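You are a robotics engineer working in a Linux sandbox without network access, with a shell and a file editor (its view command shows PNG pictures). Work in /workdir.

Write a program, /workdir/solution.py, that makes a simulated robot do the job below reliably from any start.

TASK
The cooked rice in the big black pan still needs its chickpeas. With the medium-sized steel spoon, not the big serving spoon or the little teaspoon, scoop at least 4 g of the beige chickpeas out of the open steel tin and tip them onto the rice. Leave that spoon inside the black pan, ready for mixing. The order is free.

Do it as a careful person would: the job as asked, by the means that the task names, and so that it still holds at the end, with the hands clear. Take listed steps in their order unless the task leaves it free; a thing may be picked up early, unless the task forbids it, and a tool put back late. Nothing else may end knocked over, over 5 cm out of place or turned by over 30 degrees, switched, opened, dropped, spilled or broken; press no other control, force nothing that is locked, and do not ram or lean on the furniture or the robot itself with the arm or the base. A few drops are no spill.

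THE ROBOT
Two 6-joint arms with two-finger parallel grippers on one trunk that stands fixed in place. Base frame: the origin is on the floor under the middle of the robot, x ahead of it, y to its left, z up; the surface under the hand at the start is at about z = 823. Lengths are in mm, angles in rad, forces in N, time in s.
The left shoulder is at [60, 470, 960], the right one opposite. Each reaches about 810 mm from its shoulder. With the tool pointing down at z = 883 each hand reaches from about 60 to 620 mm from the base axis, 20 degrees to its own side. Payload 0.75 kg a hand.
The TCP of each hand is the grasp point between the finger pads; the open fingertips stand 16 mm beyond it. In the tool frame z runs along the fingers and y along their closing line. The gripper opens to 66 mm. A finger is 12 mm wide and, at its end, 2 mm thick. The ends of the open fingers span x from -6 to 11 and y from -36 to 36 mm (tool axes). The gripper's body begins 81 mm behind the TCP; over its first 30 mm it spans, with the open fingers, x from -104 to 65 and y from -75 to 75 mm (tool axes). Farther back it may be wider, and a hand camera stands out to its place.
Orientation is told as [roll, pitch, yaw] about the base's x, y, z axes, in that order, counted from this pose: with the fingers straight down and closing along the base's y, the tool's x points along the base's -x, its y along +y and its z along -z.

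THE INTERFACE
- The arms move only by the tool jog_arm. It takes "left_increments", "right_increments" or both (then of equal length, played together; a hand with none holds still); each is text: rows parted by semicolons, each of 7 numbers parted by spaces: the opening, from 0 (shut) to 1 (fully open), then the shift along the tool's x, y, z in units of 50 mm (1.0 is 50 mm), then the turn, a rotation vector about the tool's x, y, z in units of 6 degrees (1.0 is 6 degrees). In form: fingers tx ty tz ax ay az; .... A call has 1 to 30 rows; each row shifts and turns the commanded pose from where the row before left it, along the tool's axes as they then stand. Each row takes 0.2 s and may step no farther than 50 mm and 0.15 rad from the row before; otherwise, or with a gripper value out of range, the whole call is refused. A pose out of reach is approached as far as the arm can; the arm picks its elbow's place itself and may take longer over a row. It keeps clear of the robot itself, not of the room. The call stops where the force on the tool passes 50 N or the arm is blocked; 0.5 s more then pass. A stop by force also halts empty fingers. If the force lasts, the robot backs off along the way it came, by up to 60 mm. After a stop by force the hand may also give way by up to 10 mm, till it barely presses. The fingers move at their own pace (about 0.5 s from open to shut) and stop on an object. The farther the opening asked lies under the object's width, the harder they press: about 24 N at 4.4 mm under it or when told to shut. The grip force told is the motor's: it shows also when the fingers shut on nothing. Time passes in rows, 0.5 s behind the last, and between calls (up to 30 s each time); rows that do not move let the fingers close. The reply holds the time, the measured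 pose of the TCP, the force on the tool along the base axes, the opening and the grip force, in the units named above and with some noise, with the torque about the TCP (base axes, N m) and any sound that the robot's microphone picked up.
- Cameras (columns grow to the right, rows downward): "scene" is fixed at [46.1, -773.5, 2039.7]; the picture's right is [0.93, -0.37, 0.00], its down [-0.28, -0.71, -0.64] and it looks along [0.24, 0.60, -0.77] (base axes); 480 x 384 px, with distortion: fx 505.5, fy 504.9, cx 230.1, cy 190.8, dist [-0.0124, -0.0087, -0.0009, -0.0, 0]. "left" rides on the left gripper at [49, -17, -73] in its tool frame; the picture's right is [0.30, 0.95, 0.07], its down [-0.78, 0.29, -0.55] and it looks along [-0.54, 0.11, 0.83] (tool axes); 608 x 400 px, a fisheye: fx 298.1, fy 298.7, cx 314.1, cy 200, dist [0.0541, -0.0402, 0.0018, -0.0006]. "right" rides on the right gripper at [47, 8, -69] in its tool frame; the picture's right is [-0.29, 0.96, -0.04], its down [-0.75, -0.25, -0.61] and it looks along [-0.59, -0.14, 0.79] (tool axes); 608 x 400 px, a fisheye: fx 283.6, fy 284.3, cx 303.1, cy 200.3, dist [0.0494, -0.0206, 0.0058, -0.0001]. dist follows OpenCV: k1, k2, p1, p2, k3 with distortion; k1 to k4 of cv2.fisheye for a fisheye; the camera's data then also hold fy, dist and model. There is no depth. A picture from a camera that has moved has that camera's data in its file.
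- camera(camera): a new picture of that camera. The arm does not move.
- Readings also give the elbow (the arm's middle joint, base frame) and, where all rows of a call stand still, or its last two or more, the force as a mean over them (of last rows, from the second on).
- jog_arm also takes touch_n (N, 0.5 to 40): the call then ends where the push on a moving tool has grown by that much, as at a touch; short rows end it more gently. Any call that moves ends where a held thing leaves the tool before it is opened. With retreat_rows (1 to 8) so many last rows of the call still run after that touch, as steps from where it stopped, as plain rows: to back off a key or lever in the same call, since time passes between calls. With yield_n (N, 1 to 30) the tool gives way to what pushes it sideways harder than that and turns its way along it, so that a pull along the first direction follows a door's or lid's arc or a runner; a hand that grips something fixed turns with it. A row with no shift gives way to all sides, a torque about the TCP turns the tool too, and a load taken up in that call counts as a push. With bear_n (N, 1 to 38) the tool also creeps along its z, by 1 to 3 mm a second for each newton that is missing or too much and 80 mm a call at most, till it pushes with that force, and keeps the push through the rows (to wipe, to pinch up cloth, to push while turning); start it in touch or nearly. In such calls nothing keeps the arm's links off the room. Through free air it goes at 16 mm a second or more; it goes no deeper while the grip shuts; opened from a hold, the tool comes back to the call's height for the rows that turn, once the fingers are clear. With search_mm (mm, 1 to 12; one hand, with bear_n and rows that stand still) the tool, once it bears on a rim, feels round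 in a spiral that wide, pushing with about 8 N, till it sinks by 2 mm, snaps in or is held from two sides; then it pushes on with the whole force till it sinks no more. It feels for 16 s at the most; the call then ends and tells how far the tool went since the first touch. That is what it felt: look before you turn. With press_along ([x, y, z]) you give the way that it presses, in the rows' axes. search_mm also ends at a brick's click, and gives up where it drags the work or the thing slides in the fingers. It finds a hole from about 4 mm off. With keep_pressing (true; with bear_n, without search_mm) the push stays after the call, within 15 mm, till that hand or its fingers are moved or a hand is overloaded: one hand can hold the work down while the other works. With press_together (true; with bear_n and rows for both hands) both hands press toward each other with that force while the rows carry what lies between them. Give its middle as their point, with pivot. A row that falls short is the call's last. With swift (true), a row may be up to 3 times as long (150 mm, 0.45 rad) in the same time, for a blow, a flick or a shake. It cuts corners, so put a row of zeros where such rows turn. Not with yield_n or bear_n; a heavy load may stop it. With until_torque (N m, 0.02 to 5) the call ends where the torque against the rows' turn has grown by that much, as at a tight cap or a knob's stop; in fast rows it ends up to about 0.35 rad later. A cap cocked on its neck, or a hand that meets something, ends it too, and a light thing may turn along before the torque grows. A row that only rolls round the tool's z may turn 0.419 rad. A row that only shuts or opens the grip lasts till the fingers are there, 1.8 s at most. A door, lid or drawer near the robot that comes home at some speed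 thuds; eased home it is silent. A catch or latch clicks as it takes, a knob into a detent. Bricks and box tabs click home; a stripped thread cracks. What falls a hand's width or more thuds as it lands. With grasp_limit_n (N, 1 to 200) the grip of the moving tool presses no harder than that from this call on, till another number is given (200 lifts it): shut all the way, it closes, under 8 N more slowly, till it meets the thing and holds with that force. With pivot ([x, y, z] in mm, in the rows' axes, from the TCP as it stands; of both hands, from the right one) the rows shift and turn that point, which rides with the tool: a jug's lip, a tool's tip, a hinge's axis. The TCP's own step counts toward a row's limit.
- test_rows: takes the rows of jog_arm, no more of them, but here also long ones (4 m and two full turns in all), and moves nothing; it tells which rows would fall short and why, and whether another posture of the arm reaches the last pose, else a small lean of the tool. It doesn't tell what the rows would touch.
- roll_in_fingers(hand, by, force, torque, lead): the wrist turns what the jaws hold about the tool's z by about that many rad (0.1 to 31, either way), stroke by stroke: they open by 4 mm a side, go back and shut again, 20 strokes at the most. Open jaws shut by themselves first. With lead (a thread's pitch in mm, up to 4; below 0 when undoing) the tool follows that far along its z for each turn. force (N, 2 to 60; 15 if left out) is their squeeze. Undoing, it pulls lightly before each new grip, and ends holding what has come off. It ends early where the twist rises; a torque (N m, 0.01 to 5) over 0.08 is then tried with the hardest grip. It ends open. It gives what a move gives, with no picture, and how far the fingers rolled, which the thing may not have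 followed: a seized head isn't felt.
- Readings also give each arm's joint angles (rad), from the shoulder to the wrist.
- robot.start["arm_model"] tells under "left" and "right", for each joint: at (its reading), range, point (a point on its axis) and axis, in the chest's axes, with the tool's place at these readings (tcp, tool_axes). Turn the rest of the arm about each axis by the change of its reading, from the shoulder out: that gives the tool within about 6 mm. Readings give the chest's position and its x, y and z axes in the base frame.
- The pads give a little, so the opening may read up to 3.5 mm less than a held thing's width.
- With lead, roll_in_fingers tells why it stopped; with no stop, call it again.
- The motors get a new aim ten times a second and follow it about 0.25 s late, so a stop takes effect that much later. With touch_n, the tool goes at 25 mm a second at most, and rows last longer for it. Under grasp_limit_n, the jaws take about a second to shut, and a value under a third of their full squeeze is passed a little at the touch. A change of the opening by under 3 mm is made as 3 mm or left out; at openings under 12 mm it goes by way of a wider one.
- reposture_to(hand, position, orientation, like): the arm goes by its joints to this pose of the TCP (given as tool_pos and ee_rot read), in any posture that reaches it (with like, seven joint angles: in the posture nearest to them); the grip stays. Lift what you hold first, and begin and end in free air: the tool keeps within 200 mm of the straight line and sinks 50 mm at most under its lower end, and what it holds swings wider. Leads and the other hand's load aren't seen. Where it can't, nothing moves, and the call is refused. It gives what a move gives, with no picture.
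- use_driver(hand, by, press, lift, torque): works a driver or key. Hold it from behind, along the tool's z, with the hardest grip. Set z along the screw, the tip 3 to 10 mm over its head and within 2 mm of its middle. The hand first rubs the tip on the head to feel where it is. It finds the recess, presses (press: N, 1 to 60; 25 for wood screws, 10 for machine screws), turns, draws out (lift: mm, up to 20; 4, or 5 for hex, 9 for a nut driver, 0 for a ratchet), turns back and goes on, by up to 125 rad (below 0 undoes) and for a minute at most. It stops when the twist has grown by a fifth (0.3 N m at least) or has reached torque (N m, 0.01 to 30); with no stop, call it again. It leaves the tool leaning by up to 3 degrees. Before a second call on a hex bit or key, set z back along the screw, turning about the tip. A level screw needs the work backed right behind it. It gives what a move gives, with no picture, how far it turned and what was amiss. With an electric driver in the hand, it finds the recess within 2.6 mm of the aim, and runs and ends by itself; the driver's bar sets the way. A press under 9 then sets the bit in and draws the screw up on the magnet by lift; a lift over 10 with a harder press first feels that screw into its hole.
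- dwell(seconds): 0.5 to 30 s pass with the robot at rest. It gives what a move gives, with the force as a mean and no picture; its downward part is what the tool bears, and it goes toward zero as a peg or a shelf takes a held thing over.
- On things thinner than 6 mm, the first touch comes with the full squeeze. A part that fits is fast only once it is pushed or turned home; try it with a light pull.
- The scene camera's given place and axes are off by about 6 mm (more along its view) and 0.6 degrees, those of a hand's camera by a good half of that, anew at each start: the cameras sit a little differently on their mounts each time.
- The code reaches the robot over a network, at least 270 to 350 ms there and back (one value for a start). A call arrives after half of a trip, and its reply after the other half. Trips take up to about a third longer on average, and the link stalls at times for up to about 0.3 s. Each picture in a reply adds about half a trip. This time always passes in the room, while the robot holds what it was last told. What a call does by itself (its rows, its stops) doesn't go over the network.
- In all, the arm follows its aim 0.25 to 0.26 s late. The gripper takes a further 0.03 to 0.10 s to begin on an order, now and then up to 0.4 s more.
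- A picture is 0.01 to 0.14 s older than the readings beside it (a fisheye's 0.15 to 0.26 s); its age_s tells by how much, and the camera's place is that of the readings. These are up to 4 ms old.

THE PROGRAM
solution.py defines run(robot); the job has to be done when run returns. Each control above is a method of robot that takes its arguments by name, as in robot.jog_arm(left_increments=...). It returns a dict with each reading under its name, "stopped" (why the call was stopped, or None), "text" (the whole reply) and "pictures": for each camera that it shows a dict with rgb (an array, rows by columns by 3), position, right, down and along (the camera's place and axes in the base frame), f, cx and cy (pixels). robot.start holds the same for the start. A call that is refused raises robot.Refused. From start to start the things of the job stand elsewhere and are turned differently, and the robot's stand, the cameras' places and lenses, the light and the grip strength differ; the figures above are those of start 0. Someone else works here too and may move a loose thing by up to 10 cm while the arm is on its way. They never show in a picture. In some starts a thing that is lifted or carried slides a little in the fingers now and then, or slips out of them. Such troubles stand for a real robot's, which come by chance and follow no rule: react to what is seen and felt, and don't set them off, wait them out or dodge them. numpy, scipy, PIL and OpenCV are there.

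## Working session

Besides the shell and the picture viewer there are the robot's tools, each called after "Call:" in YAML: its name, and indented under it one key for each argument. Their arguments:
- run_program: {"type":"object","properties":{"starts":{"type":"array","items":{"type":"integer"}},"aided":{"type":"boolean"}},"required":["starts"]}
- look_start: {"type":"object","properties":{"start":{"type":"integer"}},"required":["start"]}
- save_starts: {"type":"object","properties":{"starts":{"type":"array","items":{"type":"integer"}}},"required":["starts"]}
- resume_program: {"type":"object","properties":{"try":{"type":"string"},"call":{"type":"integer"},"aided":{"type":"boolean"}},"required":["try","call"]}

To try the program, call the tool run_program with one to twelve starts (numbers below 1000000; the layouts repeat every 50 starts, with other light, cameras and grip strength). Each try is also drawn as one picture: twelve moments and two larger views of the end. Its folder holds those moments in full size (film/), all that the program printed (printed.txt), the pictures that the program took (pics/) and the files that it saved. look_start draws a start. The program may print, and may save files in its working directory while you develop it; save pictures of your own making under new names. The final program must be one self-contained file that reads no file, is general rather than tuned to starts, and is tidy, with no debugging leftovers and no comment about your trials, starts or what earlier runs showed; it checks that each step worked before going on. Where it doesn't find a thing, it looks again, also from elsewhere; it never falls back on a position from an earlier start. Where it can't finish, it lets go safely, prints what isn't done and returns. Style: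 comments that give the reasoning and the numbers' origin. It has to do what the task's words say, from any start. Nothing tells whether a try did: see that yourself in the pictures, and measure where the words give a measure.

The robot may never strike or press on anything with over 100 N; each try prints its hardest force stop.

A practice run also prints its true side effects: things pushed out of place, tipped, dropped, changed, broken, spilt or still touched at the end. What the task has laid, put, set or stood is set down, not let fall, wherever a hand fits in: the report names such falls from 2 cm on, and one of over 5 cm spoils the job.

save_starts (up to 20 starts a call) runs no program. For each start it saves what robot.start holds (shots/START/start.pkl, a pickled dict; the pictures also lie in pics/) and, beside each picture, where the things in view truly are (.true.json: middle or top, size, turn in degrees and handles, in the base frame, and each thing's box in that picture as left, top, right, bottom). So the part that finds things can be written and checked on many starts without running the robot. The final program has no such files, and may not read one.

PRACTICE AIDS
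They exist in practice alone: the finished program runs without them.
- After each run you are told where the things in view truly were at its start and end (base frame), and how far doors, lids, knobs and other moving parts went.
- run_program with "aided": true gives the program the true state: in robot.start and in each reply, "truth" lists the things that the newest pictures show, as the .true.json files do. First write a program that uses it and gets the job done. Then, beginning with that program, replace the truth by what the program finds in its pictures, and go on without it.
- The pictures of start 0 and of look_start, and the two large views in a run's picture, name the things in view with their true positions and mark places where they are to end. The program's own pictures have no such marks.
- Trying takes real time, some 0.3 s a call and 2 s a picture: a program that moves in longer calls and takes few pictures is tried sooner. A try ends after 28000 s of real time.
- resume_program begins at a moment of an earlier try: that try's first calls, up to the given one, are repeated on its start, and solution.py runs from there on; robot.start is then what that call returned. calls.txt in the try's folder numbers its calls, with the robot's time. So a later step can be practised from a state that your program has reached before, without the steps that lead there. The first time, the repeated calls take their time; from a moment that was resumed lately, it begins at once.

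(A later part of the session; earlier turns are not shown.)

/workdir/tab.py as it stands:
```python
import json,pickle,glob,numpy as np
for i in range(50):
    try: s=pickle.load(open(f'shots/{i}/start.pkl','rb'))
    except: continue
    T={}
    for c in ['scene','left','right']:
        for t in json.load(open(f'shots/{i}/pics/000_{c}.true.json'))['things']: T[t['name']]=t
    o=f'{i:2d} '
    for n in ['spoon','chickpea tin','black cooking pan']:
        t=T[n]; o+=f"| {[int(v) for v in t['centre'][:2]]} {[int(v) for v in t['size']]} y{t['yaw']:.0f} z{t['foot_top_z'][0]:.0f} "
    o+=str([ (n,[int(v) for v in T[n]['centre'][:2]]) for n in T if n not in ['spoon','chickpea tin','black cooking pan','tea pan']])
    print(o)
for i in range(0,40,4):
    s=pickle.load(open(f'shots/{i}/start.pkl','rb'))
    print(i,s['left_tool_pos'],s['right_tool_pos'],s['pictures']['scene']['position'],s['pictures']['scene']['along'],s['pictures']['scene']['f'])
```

```bash
cd /workdir && cat src/d_calib.py; cat dev/wrap.py dev/off.py dev/mk.sh dev/t.sh dev/s.sh
```

```text
# -------------------------------------------------------------- calibration

# Hand poses for looking round: x, y, z, then azimuth, lean from straight down and roll in degrees.
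# They turn every wrist joint widely while the counter and the wall stay in view of both hands, and
# they keep the hands 150 mm or more over the counter. The last ones look straight down.
LOOK_ROUND = {
    "left": [(250, 280, 1090, -20, 60, -60), (440, 60, 1070, -70, 80, -60), (280, 50, 1100, -90, 70, -60),
             (240, 20, 1120, -50, 10, -120), (410, -10, 1140, -50, 50, -30), (350, -40, 1060, -20, 60, 150),
             (300, 80, 1110, 0, 0, 0), (420, 170, 1110, 0, 0, 0), (400, 300, 1130, 0, 0, 0)],
    "right": [(350, -360, 1110, 0, 40, -30), (340, -300, 1065, 10, 60, -60), (320, -340, 1095, 50, 60, 120),
              (330, -150, 1060, -20, 30, 30), (300, -30, 1050, 20, 50, 30), (310, 0, 1130, 20, 50, 30),
              (240, -70, 1090, 50, 10, -30), (270, -80, 1130, -20, 10, -30),
              (400, -160, 1120, 0, 0, 0), (420, -340, 1130, 0, 0, 0), (240, -270, 1130, 0, 0, 0)]}
# Expected size of each of an arm's errors, in the order of Arm.set_errors. The wrist joints carry
# most of the stated 2 to 6 degrees; the camera's figures are stated, too.
EXPECTED_ERROR = np.r_[np.array([1, 0.4, 0.4, 3, 3, 3]) * DEG, [3] * 3, [0.3 * DEG] * 3, [2] * 3, [0.25 * DEG] * 2]


def view_pose(x, y, z, azimuth=0, lean=0, roll=0):
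    return shift([x, y, z]) @ turn(azimuth * DEG * Z) @ turn(-lean * DEG * Y) @ DOWN @ turn(roll * DEG * Z)


def match_spots(pictures):
    """Spots seen in two pictures: the two pictures' numbers (n, 2) and the rays to them (n, 2, 3)."""
    sift = cv2.SIFT_create(1500, 3, 0.02, 10, 1.6, True)
    # The gamma brings out the speckles of the dark counter.
    found = [sift.detectAndCompute((255 * (p.gray / 255) ** 0.6).astype(np.uint8), None) for p in pictures]
    numbers, rays = [], []
    for i, j in itertools.combinations(range(len(pictures)), 2):
        pixels = np.array([(found[i][0][best.queryIdx].pt, found[j][0][best.trainIdx].pt)
                           for best, second in cv2.BFMatcher().knnMatch(found[i][1], found[j][1], k=2)
                           if best.distance < 0.7 * second.distance]).reshape(-1, 2, 2)
        pixels = pixels[norm(pixels[:, 0] - pixels[:, 1]) > 5]  # what keeps its place is on the fingers
        numbers += [(i, j)] * len(pixels)
        rays += list(zip(pictures[i].rays(pixels[:, 0]), pictures[j].rays(pixels[:, 1])))
    return np.array(numbers), np.array(rays)


def calibrate(arms, pictures):
    """Set the arms' errors so that the two rays to each matched spot meet; tells whether they do."""
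    numbers, rays = match_spots(pictures)
    pair = numbers @ [len(pictures), 1]

    def misses(unknowns, used):
        """By how many pixels each pair of rays misses lying in one plane."""
        for arm, errors in zip(arms, unknowns.reshape(2, -1) * EXPECTED_ERROR):
            arm.set_errors(errors)
        poses = [picture.place() for picture in pictures]
        places = np.array([pose.at for pose in poses])[numbers[used]]
        both = np.einsum("nkij,nkj->nki", np.array([pose.axes for pose in poses])[numbers[used]], rays[used])
        normals = np.cross(np.diff(places, axis=1), both)
        return (normals[:, 0] * both[:, 1]).sum(axis=1) / norm(norm(normals)) * pictures[0].focal[0]

    def residuals(unknowns, used, scale):
        miss = misses(unknowns, used) / scale
        return np.r_[np.sign(miss) * np.sqrt(np.log1p(miss**2)), unknowns]  # Cauchy loss, then the priors

    unknowns = np.zeros(2 * len(EXPECTED_ERROR))
    # 6 degrees are 30 px; from there the gate narrows down to the noise of the spots.
    for gate, scale in ((30, 4), (8, 1.5), (2, 0.4)):
        used = np.abs(misses(unknowns, slice(None))) < gate
        used &= np.bincount(pair, used)[pair] >= 8  # fewer spots in a pair of pictures fit by chance
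        fit = optimize.least_squares(residuals, unknowns, args=(used, scale), max_nfev=10)
        unknowns = fit.x
    # A sound fit leaves a quarter of a pixel, and has plenty of spots that tie one arm to the other.
    sides = np.array([picture.arm.side for picture in pictures])[numbers[used]]
    return np.median(np.abs(misses(unknowns, used))) < 0.5 and np.sum(sides[:, 0] != sides[:, 1]) >= 80

# ======== development wrapper (not part of the final program) ========
import pickle, sys, traceback, time as _time
np.set_printoptions(precision=1, suppress=True, linewidth=200)
LOG = []
_out = open('trace.txt', 'w'); _print = print
def note(*a, **k): _print(*a, **k, file=_out, flush=True)
def print(*a, **k): note('>>', *a, **k); _print(*a, **k)
def _tag():
    f = sys._getframe(2); names = []
    while f:
        n = f.f_code.co_name
        if n in ('run', '_run'): break
        if n not in ('_send', '_play', 'follow', 'through', 'call', '<lambda>', '<listcomp>'): names.append(f'{n}')
        f = f.f_back
    return '/'.join(names[::-1][-3:])
class Spy:
    def __init__(s, robot):
        s._r = robot; s.Refused = robot.Refused; s.n = 0
        s.start = robot.start
        if 't' not in s.start:
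            s.start = dict(robot.dwell(seconds=0.5)); s.n += 1
        s.last = s.start; s.truth = {}; s._take(s.start)
        LOG.append(dict(n=0, tag='start', kind='start', r=dict(s.start)))
    def _take(s, r):
        T = r.get('truth') or []
        if isinstance(T, dict): T = T['things']
        for t in T: s.truth[t['name']] = dict(t, n=s.n)
        if 't' in r: s.last = r
    def __getattr__(s, name):
        def call(**kw):
            tag = _tag(); r = getattr(s._r, name)(**kw); s.n += 1; s._take(r)
            e = dict(n=s.n, tag=tag, kind=name, kw={k: v for k, v in kw.items() if 'incr' not in k}, r=dict(r))
            arm = sys._getframe(1).f_locals.get('self')
            if isinstance(arm, Arm): e.update(side=arm.side, cal={a.side: (a.offset.copy(), a.mount.copy(), a.stand.at, a.stand.axes) for a in (arm.rig.left, arm.rig.right)})
            if name == 'jog_arm':
                side = arm.side; e.update(aim=arm.aim.copy(), way=arm.way.copy(), lag={k: v.copy() for k, v in arm.lag.items()}, cmd=(arm.command.at, arm.command.axes), width=arm.width)
                old = arm.rig.reading; arm.rig.reading = r; P = arm.pose; arm.rig.reading = old
                path = sys._getframe(2).f_locals.get('path'); o = f"  #{s.n} t{r['t']:.0f} {side[0].upper()} {tag} p{P.at}"
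                if path is not None: o += f" err{P.at - arm.forward(path[-1]).at}"; e['goal'] = path[-1]
                o += f" op{r['left_opening']}/{r['right_opening']} F{np.round(r[side + '_wrist_force']).astype(int)}"
                t = s.truth.get('spoon')
                if t and t['n'] == s.n and t.get('handles'):
                    h = np.array(t['handles'][0]); c = np.array(t['centre'])
                    if norm(c - P.at) < 130: o += f" | c{P.inverse @ c} h{P.inverse @ h} y{t['yaw']:.0f} t{t['tilt']}"
                if r['stopped']: o += ' STOP ' + r['stopped']
                snd = [l for l in r['text'].split('\n') if 'sound' in l.lower() or 'heard' in l.lower()]
                note(o, *snd)
            elif name == 'camera':
                e['reading'] = {k: v for k, v in s.last.items() if k not in ('pictures', 'text', 'truth', 'arm_model')}
                note(f"  #{s.n} cam {kw['camera']} {tag}")
            LOG.append(e); return r
        return call
_run = run
def run(robot):
    spy = Spy(robot)
    try: _run(spy)
    except Exception as e: note('CRASH', traceback.format_exc()); _print('CRASH', repr(e)[:150])
    finally: pickle.dump(LOG, open('log.pkl', 'wb')); note('CPU', _time.process_time())
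# offline helpers
import sys,glob,pickle,json,os
_src=''.join(open(f).read() for f in sorted(glob.glob('/workdir/src/*.py')))
exec(compile(_src,'src','exec'))
np.set_printoptions(precision=1,suppress=True,linewidth=200)
A=lambda *v: np.array(v,float)
class Fake:
    def __init__(s,i): s.start=pickle.load(open(f'/workdir/shots/{i}/start.pkl','rb'))
def things(i):
    T={}
    for c in ['scene','left','right']:
        for t in json.load(open(f'/workdir/shots/{i}/pics/000_{c}.true.json'))['things']: T[t['name'] if t['name']!='steel tumbler' else 'tumbler%d'%t['centre'][0]]=t
    return T
def log(run): return pickle.load(open(f'/workdir/runs/{run}/log.pkl','rb'))
def tr(r,name):
    T=r.get('truth') or []
    if isinstance(T,dict): T=T['things']
    for t in T:
        if t['name']==name: return t
def pictures(run,cal='last'):
    """rig and the Picture objects of a run, with the run's last calibration"""
    L=log(run); rig=Rig(type('F',(),dict(start=L[0]['r']))); out=[]
    for e in L:
        for k,v in e.get('cal',{}).items(): a=getattr(rig,k); a.offset,a.mount,a.stand=v[0],v[1],Pose(*v[2:])
    T={}
    for e in L:
        t=e['r'].get('truth') or []
        for x in (t['things'] if isinstance(t,dict) else t): T[x['name']]=x
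        if e['kind']=='camera' and e['kw']['camera']!='scene':
            s=e['kw']['camera']; rig.reading=e['reading']; P=Picture(e['r']['pictures'][s],getattr(rig,s)); P.n=e['n']; P.tag=e['tag']; P.truth=dict(T); P.e=e; out.append(P)
    if run.startswith('015'):
        f=f'/workdir/runs/{run}/cal.pkl'
        if not os.path.exists(f): print('cal',calibrate((rig.left,rig.right),out[:20])); pickle.dump([(a.offset,a.mount,a.stand.at,a.stand.axes) for a in (rig.left,rig.right)],open(f,'wb'))
        for a,v in zip((rig.left,rig.right),pickle.load(open(f,'rb'))): a.offset,a.mount,a.stand=v[0],v[1],Pose(*v[2:])
        for P in out: P.place()
    return rig,out
#!/bin/bash
# mk.sh files... : builds solution.py from src, the given files and the logging wrapper
cd /workdir; cat src/*.py "$@" dev/wrap.py > solution.py; python -c "import ast;ast.parse(open('solution.py').read())"
#!/bin/bash
# t.sh run [from [to]] : the trace after the survey, shortened
grep -v "survey/" /workdir/runs/$1/trace.txt | awk -v a=${2:-0} -v b=${3:-9999} '/^  #/{n=substr($1,2)+0} n>=a&&n<=b' | grep -v "^  File\|^    \|Traceback" | sed 's/work\///; s/  */ /g; s/\[ /[/g; s/ \]/]/g; s/; the commanded pose.*//' | cut -c1-230
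#!/bin/bash
# s.sh run : only the spoon's place in the hand
/workdir/dev/t.sh "$@" | grep "| c\|STOP\|>>" | sed 's/ p\[[^]]*\]//; s/ F\[[^]]*\]//; s/shut_on_spoon/shut/' | { [ -z "$ERR" ] && sed 's/ err\[[^]]*\]//' || cat; }
```

```bash
cd /workdir && ls runs | tail -30 && dev/t.sh 016_start21
```

```text
011_start10
011_start7
012_start0
013_start1
013_start10
013_start19
013_start25
013_start32
013_start7
014_start1
014_start13
014_start5
015_start0
015_start1
015_start11
015_start13
015_start18
015_start21
015_start23
015_start25
015_start30
015_start4
015_start5
015_start7
016_start0
016_start1
016_start10
016_start21
016_start25
016_start7
counter 828 tin [394. -192. 928.] rice [486. 96. 870.] 42.0 [array([602., -176., 920.]), array([618., -298., 920.])]
spot [306.2 -296.4 828.] -11.117078909427011 0.8284169044345617 1.0 [0.52, 0.52]
 #44 t108 L watch/swing p[461. 122.9 1034.5] err[1.7 3.5 -0.5] op66.0/66.0 F[-23 22 -12]
 #45 cam left watch/look
 #46 t113 L park/swing p[228.4 470.1 1121.8] err[-1.6 0.1 1.8] op66.0/66.0 F[9 -2 9]
hold (0, np.float64(16.302976560574535), (180, 0, 0))
 #47 t119 R pick_up/swing p[311.7 -296.4 979.5] err[-1.4 1.3 1.7] op66.0/66.0 F[1 2 6]
 #48 t121 R pick_up/move p[314.2 -296.6 900.2] err[1.1 1.1 2.5] op66.0/39.9 F[2 2 6] | c[-11.5 1.8 63.1] h[-37.9 1.8 64.] y-11 t5
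 #49 cam right pick_up/look
close [-0.6 -1. 0.] [0. 0. -0.2] 0.8978720903396606 0.8382353
 #50 t124 R pick_up/move p[310.8 -298.6 848.] err[-1.5 0. 0.2] op66.0/26.1 F[2 2 6] | c[-8.1 -1.1 11.] h[-34.6 -1. 12.2] y-11 t5
 #51 t125 R pick_up/move p[311.5 -298.6 847.6] err[-0.9 0.1 -0.2] op66.0/26.1 F[2 2 7] | c[-8.8 -0.9 10.6] h[-35.3 -0.7 11.6] y-11 t5
 #52 cam right pick_up/look
 #53 t127 R pick_up/shut_on_spoon/grip p[311.8 -299.1 847.6] op66.0/5.0 F[0 1 6] | c[-9.3 -1.3 10.6] h[-35.7 -1. 10.6] y-11 t20
 #54 t130 R pick_up/move p[312. -299.5 975.4] err[-0.4 -0.8 -2.4] op66.0/4.6 F[0 1 -10] | c[-9.4 -1.6 10.4] h[-35.9 -1.1 10.5] y-11 t20
 #55 cam right pick_up/look
meeting (np.float64(65.80957731638969), (500, -140, 15, 50)) 44
 #56 t134 R regrasp/swing p[527.6 -147. 1037.1] err[1.7 0.8 -6.6] op66.0/4.6 F[-21 -4 0] | c[-9.2 -1.1 9.9] h[-35.9 -0.4 10.2] y14 t105
 #57 t141 L regrasp/swing p[482.7 -74.1 1057.4] err[-1.2 -2.7 0.9] op36.0/4.6 F[-14 16 1] | c[23.9 2.9 72.1] h[-3.5 1.5 71.8] y14 t105
 #58 cam left regrasp/look
 #59 t144 L regrasp/move p[503.6 -139.6 1053.5] err[1.6 -0.6 -3.3] op36.0/4.6 F[-17 21 2] | c[18.3 3.4 3.6] h[-9.2 2. 3.] y14 t105
 #60 t145 L regrasp/move p[503.5 -139.3 1045.8] err[1.4 -0.3 -10.9] op36.0/4.6 F[15 -16 -3] | c[13.3 9.2 4.] h[-14.2 7.8 3.2] y14 t105
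 #61 t146 L regrasp/move p[502.7 -139.9 1046.3] err[0.7 -0.9 -10.5] op36.0/4.6 F[17 -17 -4] | c[14.2 9.5 3.6] h[-13.2 8. 2.9] y14 t105
 #62 t147 L regrasp/move p[503.1 -140.2 1051.8] err[1. -1.1 -5.] op36.0/4.6 F[8 -8 -6] | c[17.7 5.1 3.3] h[-9.8 3.7 2.6] y14 t105
 #63 t148 L regrasp/shut_on_spoon/grip p[504.8 -139. 1054.] op5.6/4.6 F[12 -11 -1] | c[16.9 1.4 3.8] h[-8.9 0.2 2.4] y13 t106
 #64 t150 R regrasp/let_go/grip p[528. -146.9 1037.5] op5.6/35.6 F[3 1 2] | c[-11. 0.8 9.5] h[-36.8 1.9 10.8] y13 t106
 #65 t152 R regrasp/let_go/move p[551.7 -232.7 1036.9] err[0.4 1.1 -0.5] op5.6/35.6 F[-23 0 1] | c[-11.6 1.6 98.6] h[-37.4 3. 99.9] y13 t106
 #66 cam right regrasp/look
 #67 t158 R regrasp/swing p[446.2 -241.6 1131.3] err[1.8 -0.4 0.] op5.6/49.5 F[11 9 7]
 #68 t160 R regrasp/move p[420.1 -155.4 1132.7] err[-0.5 -1. 1.7] op5.6/49.5 F[-7 -12 -8]
 #69 t162 R regrasp/move p[477.1 -147.8 1084.1] err[0.7 -3.1 2.3] op5.6/49.5 F[-11 -9 -4] | c[3.8 1.4 56.9] h[5. 0.8 31.] y13 t106
 #70 t164 R regrasp/move p[477.8 -146.2 1081.5] err[1.3 -1.5 -0.3] op5.6/49.5 F[-9 -11 -5] | c[2.3 -0.3 54.6] h[3.6 -0.8 28.7] y13 t106
 #71 t165 R regrasp/move p[476.1 -143.4 1081.8] err[-0.3 1.3 -0.] op5.6/49.5 F[-9 -12 -4] | c[2. -3.7 55.6] h[3.3 -4. 29.7] y13 t106
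 #72 cam right regrasp/look
 #73 t167 R regrasp/shut_on_spoon/grip p[478.2 -145.2 1082.6] op5.6/2.0 F[-7 -10 0] | c[4. 2.8 56.] h[4.3 -0.9 29.9] y19 t94
 #74 t168 L regrasp/let_go/grip p[504.2 -139.1 1053.2] op35.6/1.7 F[2 -4 -6] | c[16.3 -0.7 -2.1] h[-10.1 -1.2 -0.3] y22 t95
 #75 t170 L regrasp/let_go/move p[463. -89.1 1054.7] err[-22.8 -17.5 1.7] op35.6/1.7 F[17 -19 -5] | c[39.8 13.7 50.5] h[13.6 14.5 53.6] y23 t95
 #76 t176 L regrasp/park/swing p[223.5 467.8 1123.] err[-6.5 -2.2 3.] op65.3/1.7 F[11 -2 9]
way [394. -192. 828.] -25 34.03478493466389
 #77 t181 R scoop/swing p[288.1 -217.4 1092.7] err[-1.6 -1. 0.9] op65.3/1.7 F[6 10 3] | c[13.7 4.9 56.1] h[8.4 1.2 30.5] y-5 t55
 #78 t182 R scoop/move p[308.4 -213. 1081.9] err[-2. -2. -1.7] op65.3/1.7 F[-6 -9 -9] | c[12.2 5.4 56.7] h[8.5 0.5 31.] y-7 t65
 #79 cam right scoop/look
tin seen [array([1., 0., 0.])]
 #80 t186 R scoop/move p[337.3 -203.7 1018.6] err[1.7 0.6 -0.] op65.3/1.7 F[1 1 7] | c[9.7 4.1 57.3] h[7.1 0.3 30.8] y-8 t77
 #81 t190 R scoop/move p[327.5 -207.2 959.8] err[0. -0.7 -1.] op65.3/1.7 F[2 5 6] | c[9.9 3.8 57.3] h[7.7 -0.1 30.4] y7 t55
 #82 cam right scoop/look
 #83 t196 R scoop/move p[286.9 -218.9 944.7] err[1.7 -1.3 2.] op65.3/1.7 F[2 1 6] | c[8.5 3. 57.1] h[7. -0.5 30.7] y11 t19
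 #84 t200 R scoop/move p[245.3 -228.4 988.8] err[0.2 -0.2 1.2] op65.3/2.0 F[2 9 -12] | c[7.8 3.2 57.3] h[6.8 -0.6 30.8] y11 t4
 #85 cam right scoop/look
way [471. 76. 870.] -20 113.29346664218178
 #86 t206 R pour/move p[342.2 -3.4 1031.8] err[1.3 1.6 -7.7] op65.3/2.0 F[-5 -11 2] | c[9.4 3. 57.5] h[7.7 -1.1 31.4] y29 t3
 #87 t212 R pour/move p[356.4 18.6 996.1] err[-5.6 2.5 -3.5] op65.3/1.7 F[-5 -16 -2] | c[9.5 2.8 57.6] h[7.8 -1. 32.] y36 t73
 #88 t215 R pour/move p[348.6 2.2 1049.3] err[1. 2.7 -8.6] op65.3/1.7 F[4 16 -1] | c[10.8 3.5 57.] h[8.5 -0.3 31.6] y25 t31
 #89 cam right pour/look
 #90 t219 R swing p[281.8 -280.2 1073.8] err[-1. -2.8 2.3] op65.3/1.7 F[6 9 4] | c[9.2 3. 59.2] h[8.1 -0.8 33.5] y23 t45
 #91 t223 L watch/swing p[458.4 122.2 1033.1] err[-0.9 2.8 -1.8] op65.3/1.7 F[-22 22 -11]
 #92 cam left watch/look
 #93 t228 L park/swing p[226.3 467. 1123.] err[-3.7 -3. 3.] op65.3/1.7 F[8 -2 10]
way [394. -192. 828.] -25 34.03478493466389
 #94 t230 R scoop/swing p[287.1 -218.4 1093.] err[-2.6 -2.1 1.2] op65.3/1.7 F[-2 -10 -7] | c[9.1 4.1 60.1] h[8. -0.3 33.7] y11 t55
 #95 t231 R scoop/move p[310.6 -209.8 1083.7] err[0.2 1.1 0.] op65.3/1.7 F[-6 -9 -9] | c[8.2 3.7 59.8] h[7.1 0.9 33.9] y9 t65
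 #96 cam right scoop/look
tin seen [array([2., -3., 0.])]
 #97 t235 R scoop/move p[336.7 -204.7 1018.2] err[1.2 -0.4 -0.4] op65.3/1.7 F[2 1 7] | c[8.5 3.8 60.1] h[7.9 -0.2 33.7] y8 t77
 #98 t239 R scoop/move p[328.2 -205.8 961.5] err[0.8 0.7 0.7] op65.3/1.7 F[1 2 6] | c[8.7 3.9 59.7] h[7.6 0.2 34.] y11 t55
 #99 cam right scoop/look
 #100 t244 R scoop/move p[286.3 -216.3 943.5] err[1.1 1.4 0.9] op65.3/1.7 F[1 0 7] | c[9.1 3. 62.9] h[7.4 -0.6 36.5] y12 t19
 #101 t249 R scoop/move p[245.9 -227.5 988.4] err[0.8 0.7 0.9] op65.3/1.7 F[2 8 -12] | c[12.4 2.9 62.8] h[9.4 -0.7 36.9] y10 t4
 #102 cam right scoop/look
way [471. 76. 870.] -20 113.29346664218178
 #103 t255 R pour/move p[342.5 -4.2 1037.2] err[1.6 0.7 -2.3] op65.3/1.7 F[-5 -13 3] | c[12.3 3.3 63.7] h[10.6 -0.1 37.5] y28 t4
 #104 t261 R pour/move p[355.7 20.3 997.3] err[-6.3 4.2 -2.3] op65.3/1.7 F[-4 -11 -1] | c[13.1 3.7 63.3] h[11.4 -0.1 37.7] y36 t73
 #105 t264 R pour/move p[348.2 1.9 1049.2] err[0.5 2.4 -8.6] op65.3/1.7 F[4 17 -1] | c[12.8 4.2 63.] h[10.4 -0.6 37.2] y26 t30
 #106 cam right pour/look
 #107 t268 R swing p[281.7 -278.9 1073.9] err[-1.1 -1.5 2.4] op65.3/1.7 F[6 8 2] | c[11.5 2.9 61.8] h[10.1 -0.3 36.7] y22 t44
 #108 t272 L watch/swing p[457.7 121.6 1034.6] err[-1.6 2.2 -0.3] op65.3/1.7 F[-24 22 -12]
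 #109 cam left watch/look
 #110 t277 L park/swing p[229.1 466.8 1121.5] err[-0.9 -3.2 1.5] op65.3/1.7 F[8 -2 10]
second meeting 92.51408190867349 (420, 60, 90, 25, 180) 62
 #111 t282 R lay_spoon/swing p[296.1 -185.1 1086.9] err[-2.6 -2.1 -2.5] op65.3/1.7 F[-6 -7 -9] | c[13.5 4.3 63.1] h[10.7 0.4 37.1] y67 t121
 #112 t287 R lay_spoon/swing p[334.4 -75.6 1084.5] err[-2.9 -0.7 -1.1] op65.3/1.7 F[-6 -6 -1] | c[11.8 3.4 63.1] h[9.7 -0.3 37.5] y73 t110
 #113 t292 R lay_spoon/swing p[416.7 7.4 1043.6] err[-0.3 2.2 -3.5] op65.3/1.7 F[-15 -10 -1] | c[10.6 3.3 63.3] h[9.5 -0.2 37.1] y86 t30
 #114 t296 L lay_spoon/swing p[423.7 87.6 1086.5] err[4. -0.6 -0.7] op35.6/1.7 F[-18 16 -10] | c[9.5 3.9 72.5] h[-16.8 1.1 70.7] y86 t30
 #115 cam left lay_spoon/look
 #116 t299 L lay_spoon/move p[419.1 61.7 1029.7] err[-0.3 -0.5 -3.4] op35.6/1.7 F[2 -2 6] | c[8.2 9. 10.1] h[-18.1 6.6 8.1] y86 t30
 #117 t300 L lay_spoon/move p[410. 55.1 1033.3] err[-9.4 -7.2 0.2] op36.0/1.7 F[-9 13 -11] | c[15.7 15.9 7.1] h[-10.2 15.2 6.1] y87 t30
 #118 t301 L lay_spoon/move p[410.1 53.7 1030.3] err[-9.4 -8.6 -2.8] op35.6/1.7 F[16 -15 6] | c[16.4 15.7 4.6] h[-10. 15.2 2.9] y87 t30
 #119 t302 L lay_spoon/move p[414.8 57.6 1034.3] err[-4.7 -4.6 1.2] op35.6/1.7 F[-5 3 -7] | c[14.3 11.2 9.9] h[-12. 10.4 8.3] y87 t30
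 #120 t304 L lay_spoon/shut_on_spoon/grip p[417.8 59.8 1034.3] op7.6/1.7 F[0 -1 0] | c[14.1 0.3 10.1] h[-12.3 2.2 8.5] y94 t30
 #121 t305 R lay_spoon/let_go/grip p[416.9 8.3 1045.4] op7.3/29.7 F[-4 -3 2] | c[1.4 2.3 63.9] h[2.3 -0.5 38.1] y92 t30
 #122 t307 R lay_spoon/let_go/move p[421.5 -62.4 1069.8] err[4.2 3.8 -4.9] op7.3/29.7 F[14 10 0]
 #123 t313 R lay_spoon/park/swing p[228.6 -470.7 1120.8] err[-1.4 -0.7 0.8] op7.3/29.7 F[8 1 6]
 #124 t316 L lay_spoon/move p[476.2 98.5 968.9] err[1.5 0.6 -3.6] op7.3/29.7 F[-22 21 -2] | c[14.4 1.8 10.] h[-12.6 1.6 8.8] y91 t4
 #125 t318 L lay_spoon/move p[474.9 96.8 892.7] err[0.1 -1.1 -6.8] op7.3/29.7 F[10 -11 5] | c[13.1 1.2 9.8] h[-12.9 1.2 7.6] y91 t4
 #126 t319 L lay_spoon/move p[472.6 97.8 888.8] err[-2.1 -0.1 -10.7] op7.3/29.7 F[24 -24 2] | c[13.1 1.6 8.9] h[-12.9 1.5 7.6] y91 t4
 #127 t320 L lay_spoon/move p[472.3 98.6 890.4] err[-2.5 0.7 -9.1] op7.3/29.7 F[-3 1 -3] | c[13.3 1.8 9.6] h[-12.7 2. 8.2] y90 t4
 #128 t322 L lay_spoon/move p[474.5 97.7 897.7] err[-0.2 -0.2 -1.8] op7.3/29.7 F[23 -22 -1] | c[14.2 1.5 9.8] h[-12.8 2.5 8.6] y91 t4
 #129 cam left lay_spoon/look
 #130 t324 L lay_spoon/move p[476.1 99.5 885.2] err[1.4 1.6 -0.3] op7.3/29.7 F[12 -11 6] | c[12.5 0.9 9.2] h[-13.5 1.8 7.2] y91 t4
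 #131 cam left lay_spoon/look
 #132 t326 L lay_spoon/let_go/grip p[476.4 99.8 885.2] op24.4/29.7 F[-7 7 0] | c[13.2 1.7 6.2] h[-12.8 1.5 4.2] y91 t5
 #133 t328 L lay_spoon/let_go/move p[476.3 101.1 976.9] err[0.5 1.4 6.7] op24.4/29.7 F[-25 22 -10] | c[13. 0.2 97.8] h[-13.1 -0.1 96.1] y91 t5
 #134 t331 L lay_spoon/watch/swing p[429.6 147.3 1081.] err[-3.1 4.6 4.5] op65.3/29.7 F[14 -14 5]
 #135 cam left lay_spoon/watch/look
CPU 18.126409981
```

```bash
cd /workdir && ls runs/016_start21 runs/016_start21/film; ls runs/016_start21/pics | tail -50 | grep png | tr '\n' ' '; python tab.py | head -45
```

```text
runs/016_start21:
calls.txt
film
film.png
log.pkl
pics
printed.txt
solution.py
trace.txt

runs/016_start21/film:
00_0s.png
01_25s.png
02_47s.png
03_70s.png
04_89s.png
05_125s.png
06_144s.png
07_170s.png
08_206s.png
09_244s.png
10_292s.png
11_331s.png
047_right.png 050_right.png 052_right.png 055_right.png 058_left.png 063_right.png 066_right.png 070_right.png 074_left.png 084_right.png 091_right.png 100_right.png 104_right.png 107_right.png 112_right.png 116_left.png 121_right.png 124_right.png 128_right.png 133_right.png 136_left.png 144_left.png 159_left.png 161_left.png 166_left.png  0 | [408, -154] [189, 39, 18] y168 z823 | [490, -2] [84, 84, 100] y-65 z823 | [470, 329] [369, 312, 113] y-54 z823 [('steel tumbler', [573, 77])]
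 1 | [291, -346] [189, 39, 18] y103 z821 | [404, -180] [84, 84, 100] y93 z821 | [442, 124] [369, 312, 113] y-37 z821 [('steel tumbler', [516, -286])]
 2 | [401, -351] [189, 39, 18] y-166 z828 | [458, -198] [84, 84, 100] y-109 z828 | [440, 55] [369, 312, 113] y-71 z828 [('steel tumbler', [624, -334]), ('teaspoon', [586, -462])]
 3 | [361, -390] [189, 39, 18] y9 z827 | [452, -188] [84, 84, 100] y98 z827 | [460, 44] [369, 312, 113] y-165 z827 [('sponge', [384, 589]), ('chickpea tin lid', [590, 347]), ('steel tumbler', [571, -182]), ('dish brush', [382, 784]), ('dish cloth', [609, 648])]
 4 | [328, -164] [189, 39, 18] y165 z812 | [348, 62] [84, 84, 100] y93 z812 | [421, 354] [369, 312, 113] y-1 z812 [('steel rice spoon', [491, -369]), ('large burner knob', [616, -494])]
 5 | [515, -178] [189, 39, 18] y-148 z811 | [506, -10] [84, 84, 100] y44 z811 | [585, 238] [369, 312, 113] y-169 z811 []
 6 | [398, -222] [189, 39, 18] y117 z824 | [290, -129] [84, 84, 100] y63 z824 | [448, 252] [369, 312, 113] y-178 z824 [('steel tumbler', [556, -65])]
 7 | [288, -262] [189, 39, 18] y-74 z819 | [365, -106] [84, 84, 100] y11 z819 | [442, 190] [369, 312, 113] y-78 z819 [('steel tumbler', [600, -220])]
 8 | [323, -325] [189, 39, 18] y113 z822 | [321, -157] [84, 84, 100] y132 z822 | [443, 102] [369, 312, 113] y180 z822 [('steel tumbler', [542, -286])]
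 9 | [383, -312] [189, 39, 18] y-141 z814 | [414, -166] [84, 84, 100] y-5 z814 | [489, 148] [369, 312, 113] y96 z814 [('steel tumbler', [638, -184])]
10 | [331, -268] [189, 39, 18] y17 z814 | [460, -95] [84, 84, 100] y-39 z814 | [421, 196] [369, 312, 113] y-94 z814 [('steel tumbler', [572, -72])]
11 | [431, -250] [189, 39, 18] y-31 z813 | [505, -128] [84, 84, 100] y-96 z813 | [423, 134] [369, 312, 113] y111 z813 [('steel tumbler', [623, -88])]
12 | [469, -304] [189, 39, 18] y99 z823 | [352, -124] [84, 84, 100] y-166 z823 | [435, 176] [369, 312, 113] y108 z823 [('steel tumbler', [613, -179])]
13 | [389, -185] [189, 39, 18] y-90 z814 | [262, -85] [84, 84, 100] y-140 z814 | [471, 210] [369, 312, 113] y-22 z814 [('steel tumbler', [586, -188])]
14 | [294, -277] [189, 39, 18] y87 z816 | [351, -129] [84, 84, 100] y-171 z816 | [513, 142] [369, 312, 113] y-19 z816 [('steel tumbler', [561, -283])]
15 | [299, -345] [189, 39, 18] y70 z829 | [381, -171] [84, 84, 100] y-166 z829 | [350, 133] [369, 312, 113] y-100 z829 [('steel tumbler', [498, -334])]
16 | [441, -276] [189, 39, 18] y106 z820 | [354, -110] [84, 84, 100] y-97 z820 | [469, 169] [369, 312, 113] y78 z820 [('steel tumbler', [648, -102])]
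17 | [421, -159] [189, 39, 18] y155 z822 | [445, 16] [84, 84, 100] y-12 z822 | [410, 295] [369, 312, 113] y-63 z822 [('steel tumbler', [619, -127])]
18 | [530, -241] [189, 39, 18] y9 z820 | [464, -52] [84, 84, 100] y-119 z820 | [581, 274] [369, 312, 113] y-79 z820 []
19 | [402, -342] [189, 39, 18] y145 z813 | [331, -107] [84, 84, 100] y-19 z813 | [462, 198] [369, 312, 113] y-100 z813 [('steel tumbler', [602, -264])]
20 | [375, -301] [189, 39, 18] y-172 z821 | [349, -163] [84, 84, 100] y-144 z821 | [389, 107] [369, 312, 113] y-161 z821 [('steel tumbler', [644, -149])]
21 | [303, -296] [189, 39, 18] y-11 z824 | [393, -191] [84, 84, 100] y-97 z829 | [487, 95] [369, 312, 113] y88 z829 [('steel tumbler', [620, -301])]
22 | [401, -286] [189, 39, 18] y6 z823 | [478, -131] [84, 84, 100] y173 z823 | [504, 122] [369, 312, 113] y117 z823 [('steel tumbler', [599, -262])]
23 | [453, -209] [189, 39, 18] y-143 z823 | [456, -71] [84, 84, 100] y101 z823 | [609, 252] [369, 312, 113] y-90 z823 []
24 | [381, -128] [189, 39, 18] y-92 z811 | [518, -149] [84, 84, 100] y-129 z811 | [479, 181] [369, 312, 113] y-165 z811 []
25 | [392, -296] [189, 39, 18] y-3 z826 | [431, -86] [84, 84, 100] y-176 z826 | [460, 177] [369, 312, 113] y175 z826 [('steel tumbler', [627, -191])]
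26 | [394, -342] [189, 39, 18] y26 z829 | [374, -166] [84, 84, 100] y-37 z829 | [404, 135] [369, 312, 113] y-171 z829 [('steel tumbler', [558, -298])]
27 | [438, -250] [189, 39, 18] y-36 z817 | [522, -61] [84, 84, 100] y62 z817 | [519, 231] [369, 312, 113] y-82 z817 [('steel tumbler', [628, -48])]
28 | [462, -300] [189, 39, 18] y94 z819 | [346, -126] [84, 84, 100] y-132 z819 | [517, 138] [369, 312, 113] y176 z819 [('steel tumbler', [590, -265])]
29 | [395, -329] [189, 39, 18] y-130 z813 | [393, -173] [84, 84, 100] y-165 z813 | [529, 92] [369, 312, 113] y-170 z813 [('steel tumbler', [611, -289])]
30 | [296, -243] [189, 39, 18] y-59 z815 | [425, -250] [84, 84, 100] y172 z815 | [459, 95] [369, 312, 113] y75 z815 [('steel tumbler', [565, -314])]
31 | [344, -289] [189, 39, 18] y106 z812 | [457, -145] [84, 84, 100] y67 z812 | [427, 134] [369, 312, 113] y-96 z812 [('steel tumbler', [658, -153])]
32 | [475, -292] [189, 39, 18] y-95 z820 | [477, -98] [84, 84, 100] y148 z820 | [462, 197] [369, 312, 113] y-85 z820 [('steel tumbler', [633, -85])]
33 | [504, -192] [189, 39, 18] y-168 z817 | [434, -24] [84, 84, 100] y-177 z817 | [431, 267] [369, 312, 113] y-96 z817 [('steel tumbler', [630, -62])]
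34 | [477, -218] [189, 39, 18] y29 z810 | [533, -83] [84, 84, 100] y-53 z810 | [520, 205] [369, 312, 113] y170 z810 [('steel tumbler', [624, -171])]
35 | [387, -311] [189, 39, 18] y166 z819 | [399, -181] [84, 84, 100] y-138 z819 | [550, 153] [369, 312, 113] y94 z819 [('steel tumbler', [635, -302])]
36 | [464, -316] [189, 39, 18] y68 z815 | [429, -86] [84, 84, 100] y-15 z815 | [496, 158] [369, 312, 113] y-178 z815 [('steel tumbler', [618, -197])]
37 | [510, -367] [189, 39, 18] y110 z825 | [391, -174] [84, 84, 100] y-25 z825 | [422, 120] [369, 312, 113] y-79 z825 []
38 | [319, -260] [189, 39, 18] y-13 z821 | [434, -83] [84, 84, 100] y-86 z821 | [439, 154] [369, 312, 113] y153 z821 [('steel tumbler', [596, -122])]
39 | [322, -385] [189, 39, 18] y35 z822 | [450, -270] [84, 84, 100] y-159 z822 | [448, 135] [369, 312, 113] y13 z822 [('steel tumbler', [570, -149])]
0 [282.0, 215.4, 1123.4] [300.2, -469.6, 1157.2] [  46.1 -773.5 2039.7] [ 0.2376  0.5968 -0.7664] 505.5
4 [310.7, 281.0, 1171.5] [300.5, -470.2, 1157.4] [ 910.9 -220.2 1776.3] [-0.6294  0.1825 -0.7553] 368.9
8 [286.2, 51.0, 1120.0] [295.4, -196.4, 1122.0] [ 675.1 -490.6 1717.2] [-0.3842  0.414  -0.8252] 468.6
12 [274.7, 95.8, 1122.0] [263.0, -122.5, 1121.8] [ 708.8  428.6 1769.3] [-0.4203 -0.4378 -0.7948] 529.1
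16 [268.2, 110.3, 1118.7] [309.8, -172.5, 1118.2] [ 897.6  545.6 2029.4] [-0.4426 -0.4131 -0.7959] 529.1
```

View /workdir/runs/016_start21/film.png

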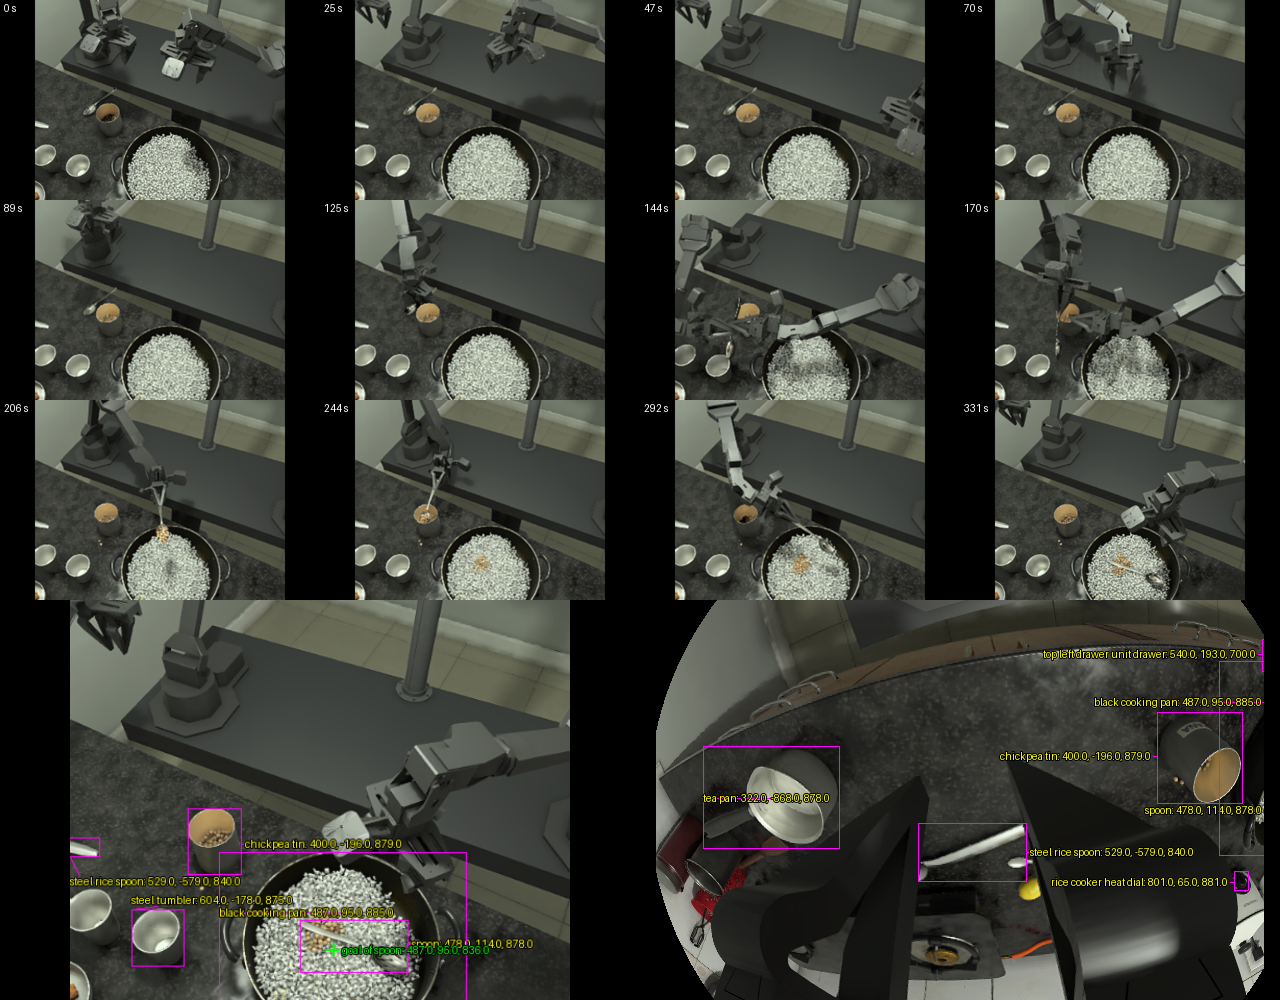

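```bash
cd /workdir && cat dev/mont.py; R=runs/016_start21/pics; python dev/mont.py /tmp/m.png 3 1 $R/058_left.png $R/116_left.png $R/136_left.png $R/084_right.png $R/104_right.png $R/107_right.png $R/112_right.png $R/144_left.png $R/166_left.png
```

```text
import sys,glob,cv2,numpy as np
# mont.py out cols scale files...
out,cols,sc=sys.argv[1],int(sys.argv[2]),float(sys.argv[3]); fs=sys.argv[4:]
ims=[]
for f in fs:
    im=cv2.imread(f); c=np.zeros((400,608,3),np.uint8); 
    if im.shape[0]>400 or im.shape[1]>608:
        k=min(400/im.shape[0],608/im.shape[1]); im=cv2.resize(im,None,fx=k,fy=k,interpolation=cv2.INTER_AREA)
    c[:im.shape[0],:im.shape[1]]=im[:400,:608]
    c=cv2.resize(c,None,fx=sc,fy=sc,interpolation=cv2.INTER_CUBIC if sc>1 else cv2.INTER_AREA)
    cv2.putText(c,f.split('/')[-3][-12:]+'/'+f.split('/')[-1][:-4],(4,14),0,0.45,(0,255,255),1); ims.append(c)
while len(ims)%cols: ims.append(ims[0]*0)
cv2.imwrite(out,np.vstack([np.hstack(ims[i:i+cols]) for i in range(0,len(ims),cols)]))
```

View /tmp/m.png

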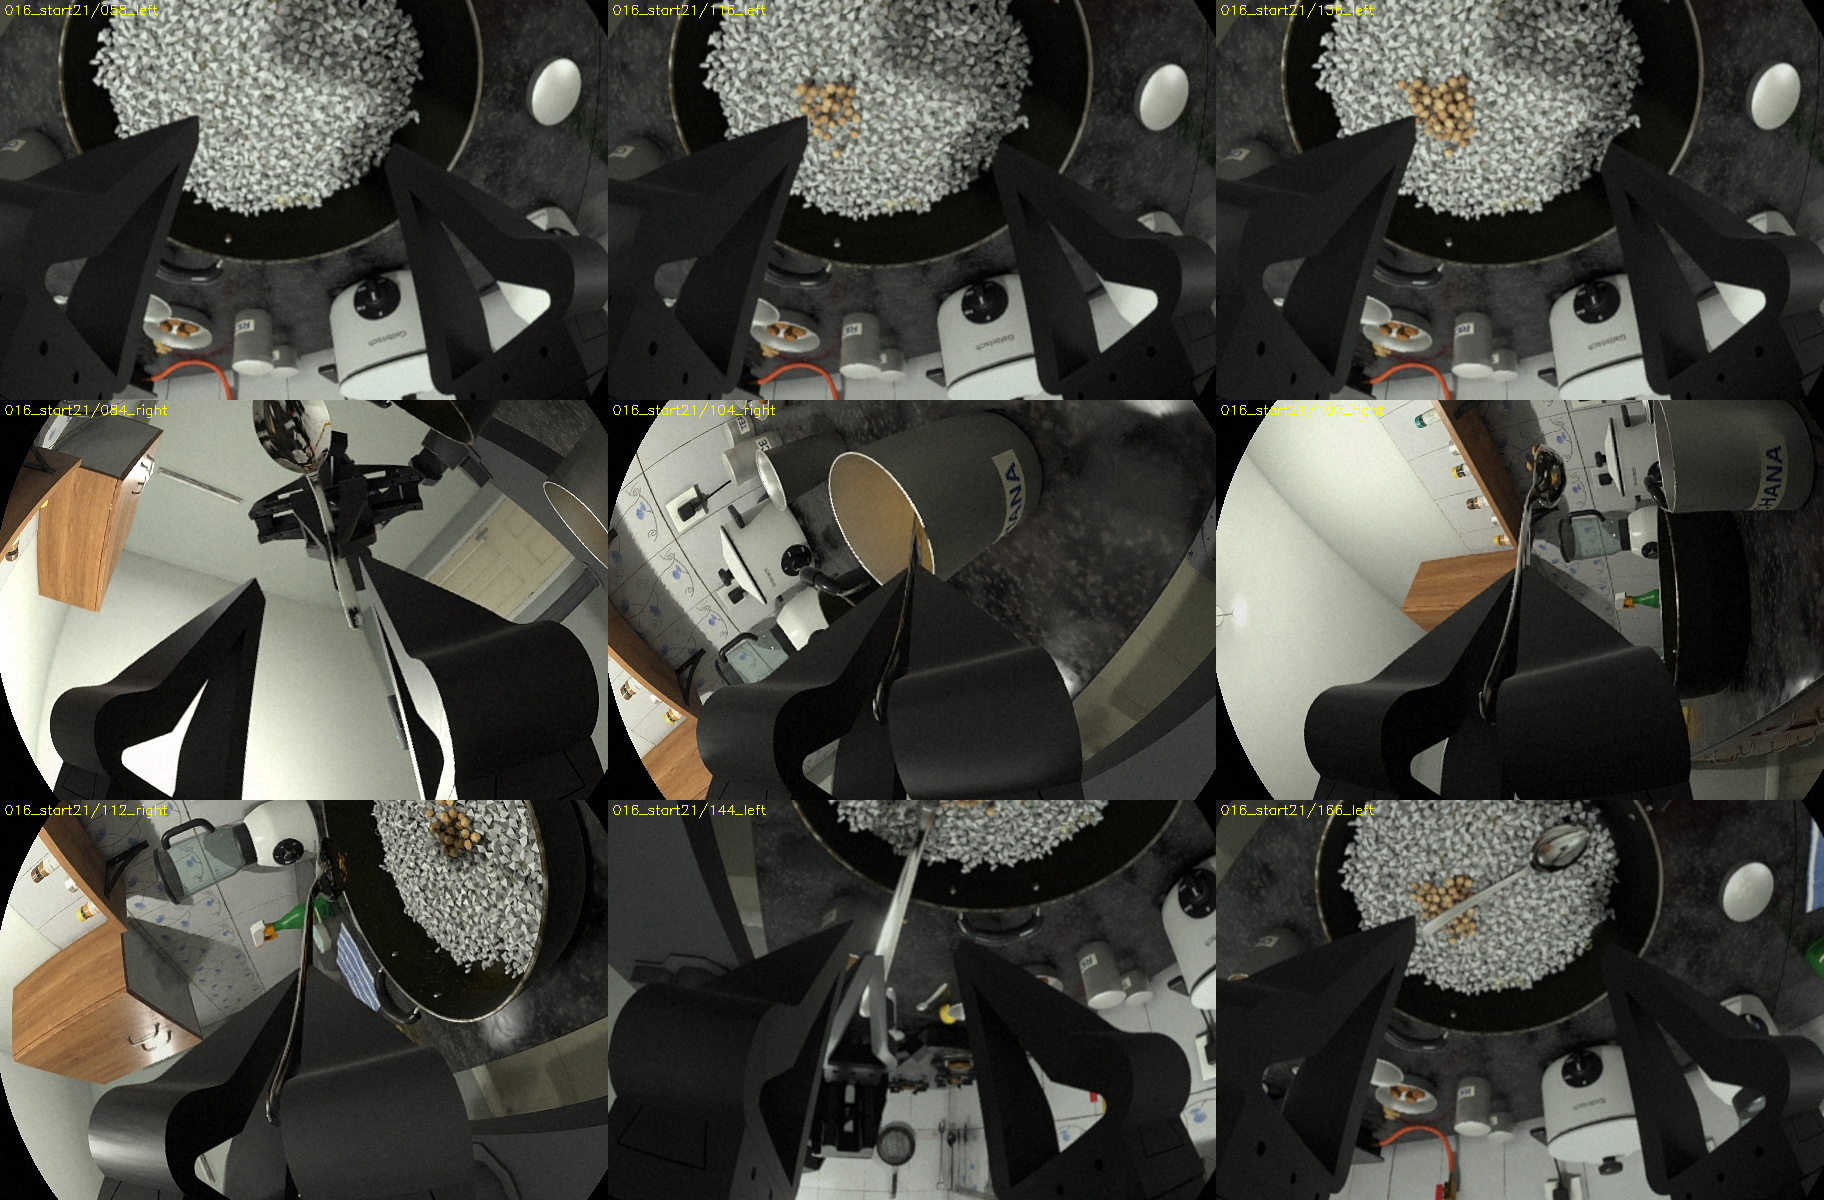

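```bash
cd /workdir && ls runs | head -30 | tr '\n' ' '; ls old; for r in runs/00[2-9]* runs/010*; do echo "== $r: $(wc -l < $r/printed.txt) lines; $(ls $r | tr '\n' ' ')"; done | head -40
```

```text
003_start0 004_start25 005_start25 006_start25 007_start25 008_start25 009_start25 010_start25 011_start10 011_start7 012_start0 013_start1 013_start10 013_start19 013_start25 013_start32 013_start7 014_start1 014_start13 014_start5 015_start0 015_start1 015_start11 015_start13 015_start18 015_start21 015_start23 015_start25 015_start30 015_start4 dry.py
off.py
src0
wrap.py
== runs/003_start0: 42 lines; calls.txt film film.png log.pkl pics printed.txt solution.py 
== runs/004_start25: 16 lines; calls.txt film film.png log.pkl pics printed.txt solution.py 
== runs/005_start25: 88 lines; calls.txt film film.png log.pkl pics printed.txt solution.py 
== runs/006_start25: 29 lines; calls.txt film film.png pics printed.txt solution.py 
== runs/007_start25: 28 lines; calls.txt film film.png log.pkl pics printed.txt solution.py 
== runs/008_start25: 28 lines; calls.txt film film.png log.pkl pics printed.txt solution.py 
== runs/009_start25: 27 lines; calls.txt film film.png log.pkl pics printed.txt solution.py 
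== runs/010_start25: 42 lines; calls.txt film film.png log.pkl pics printed.txt solution.py 
```

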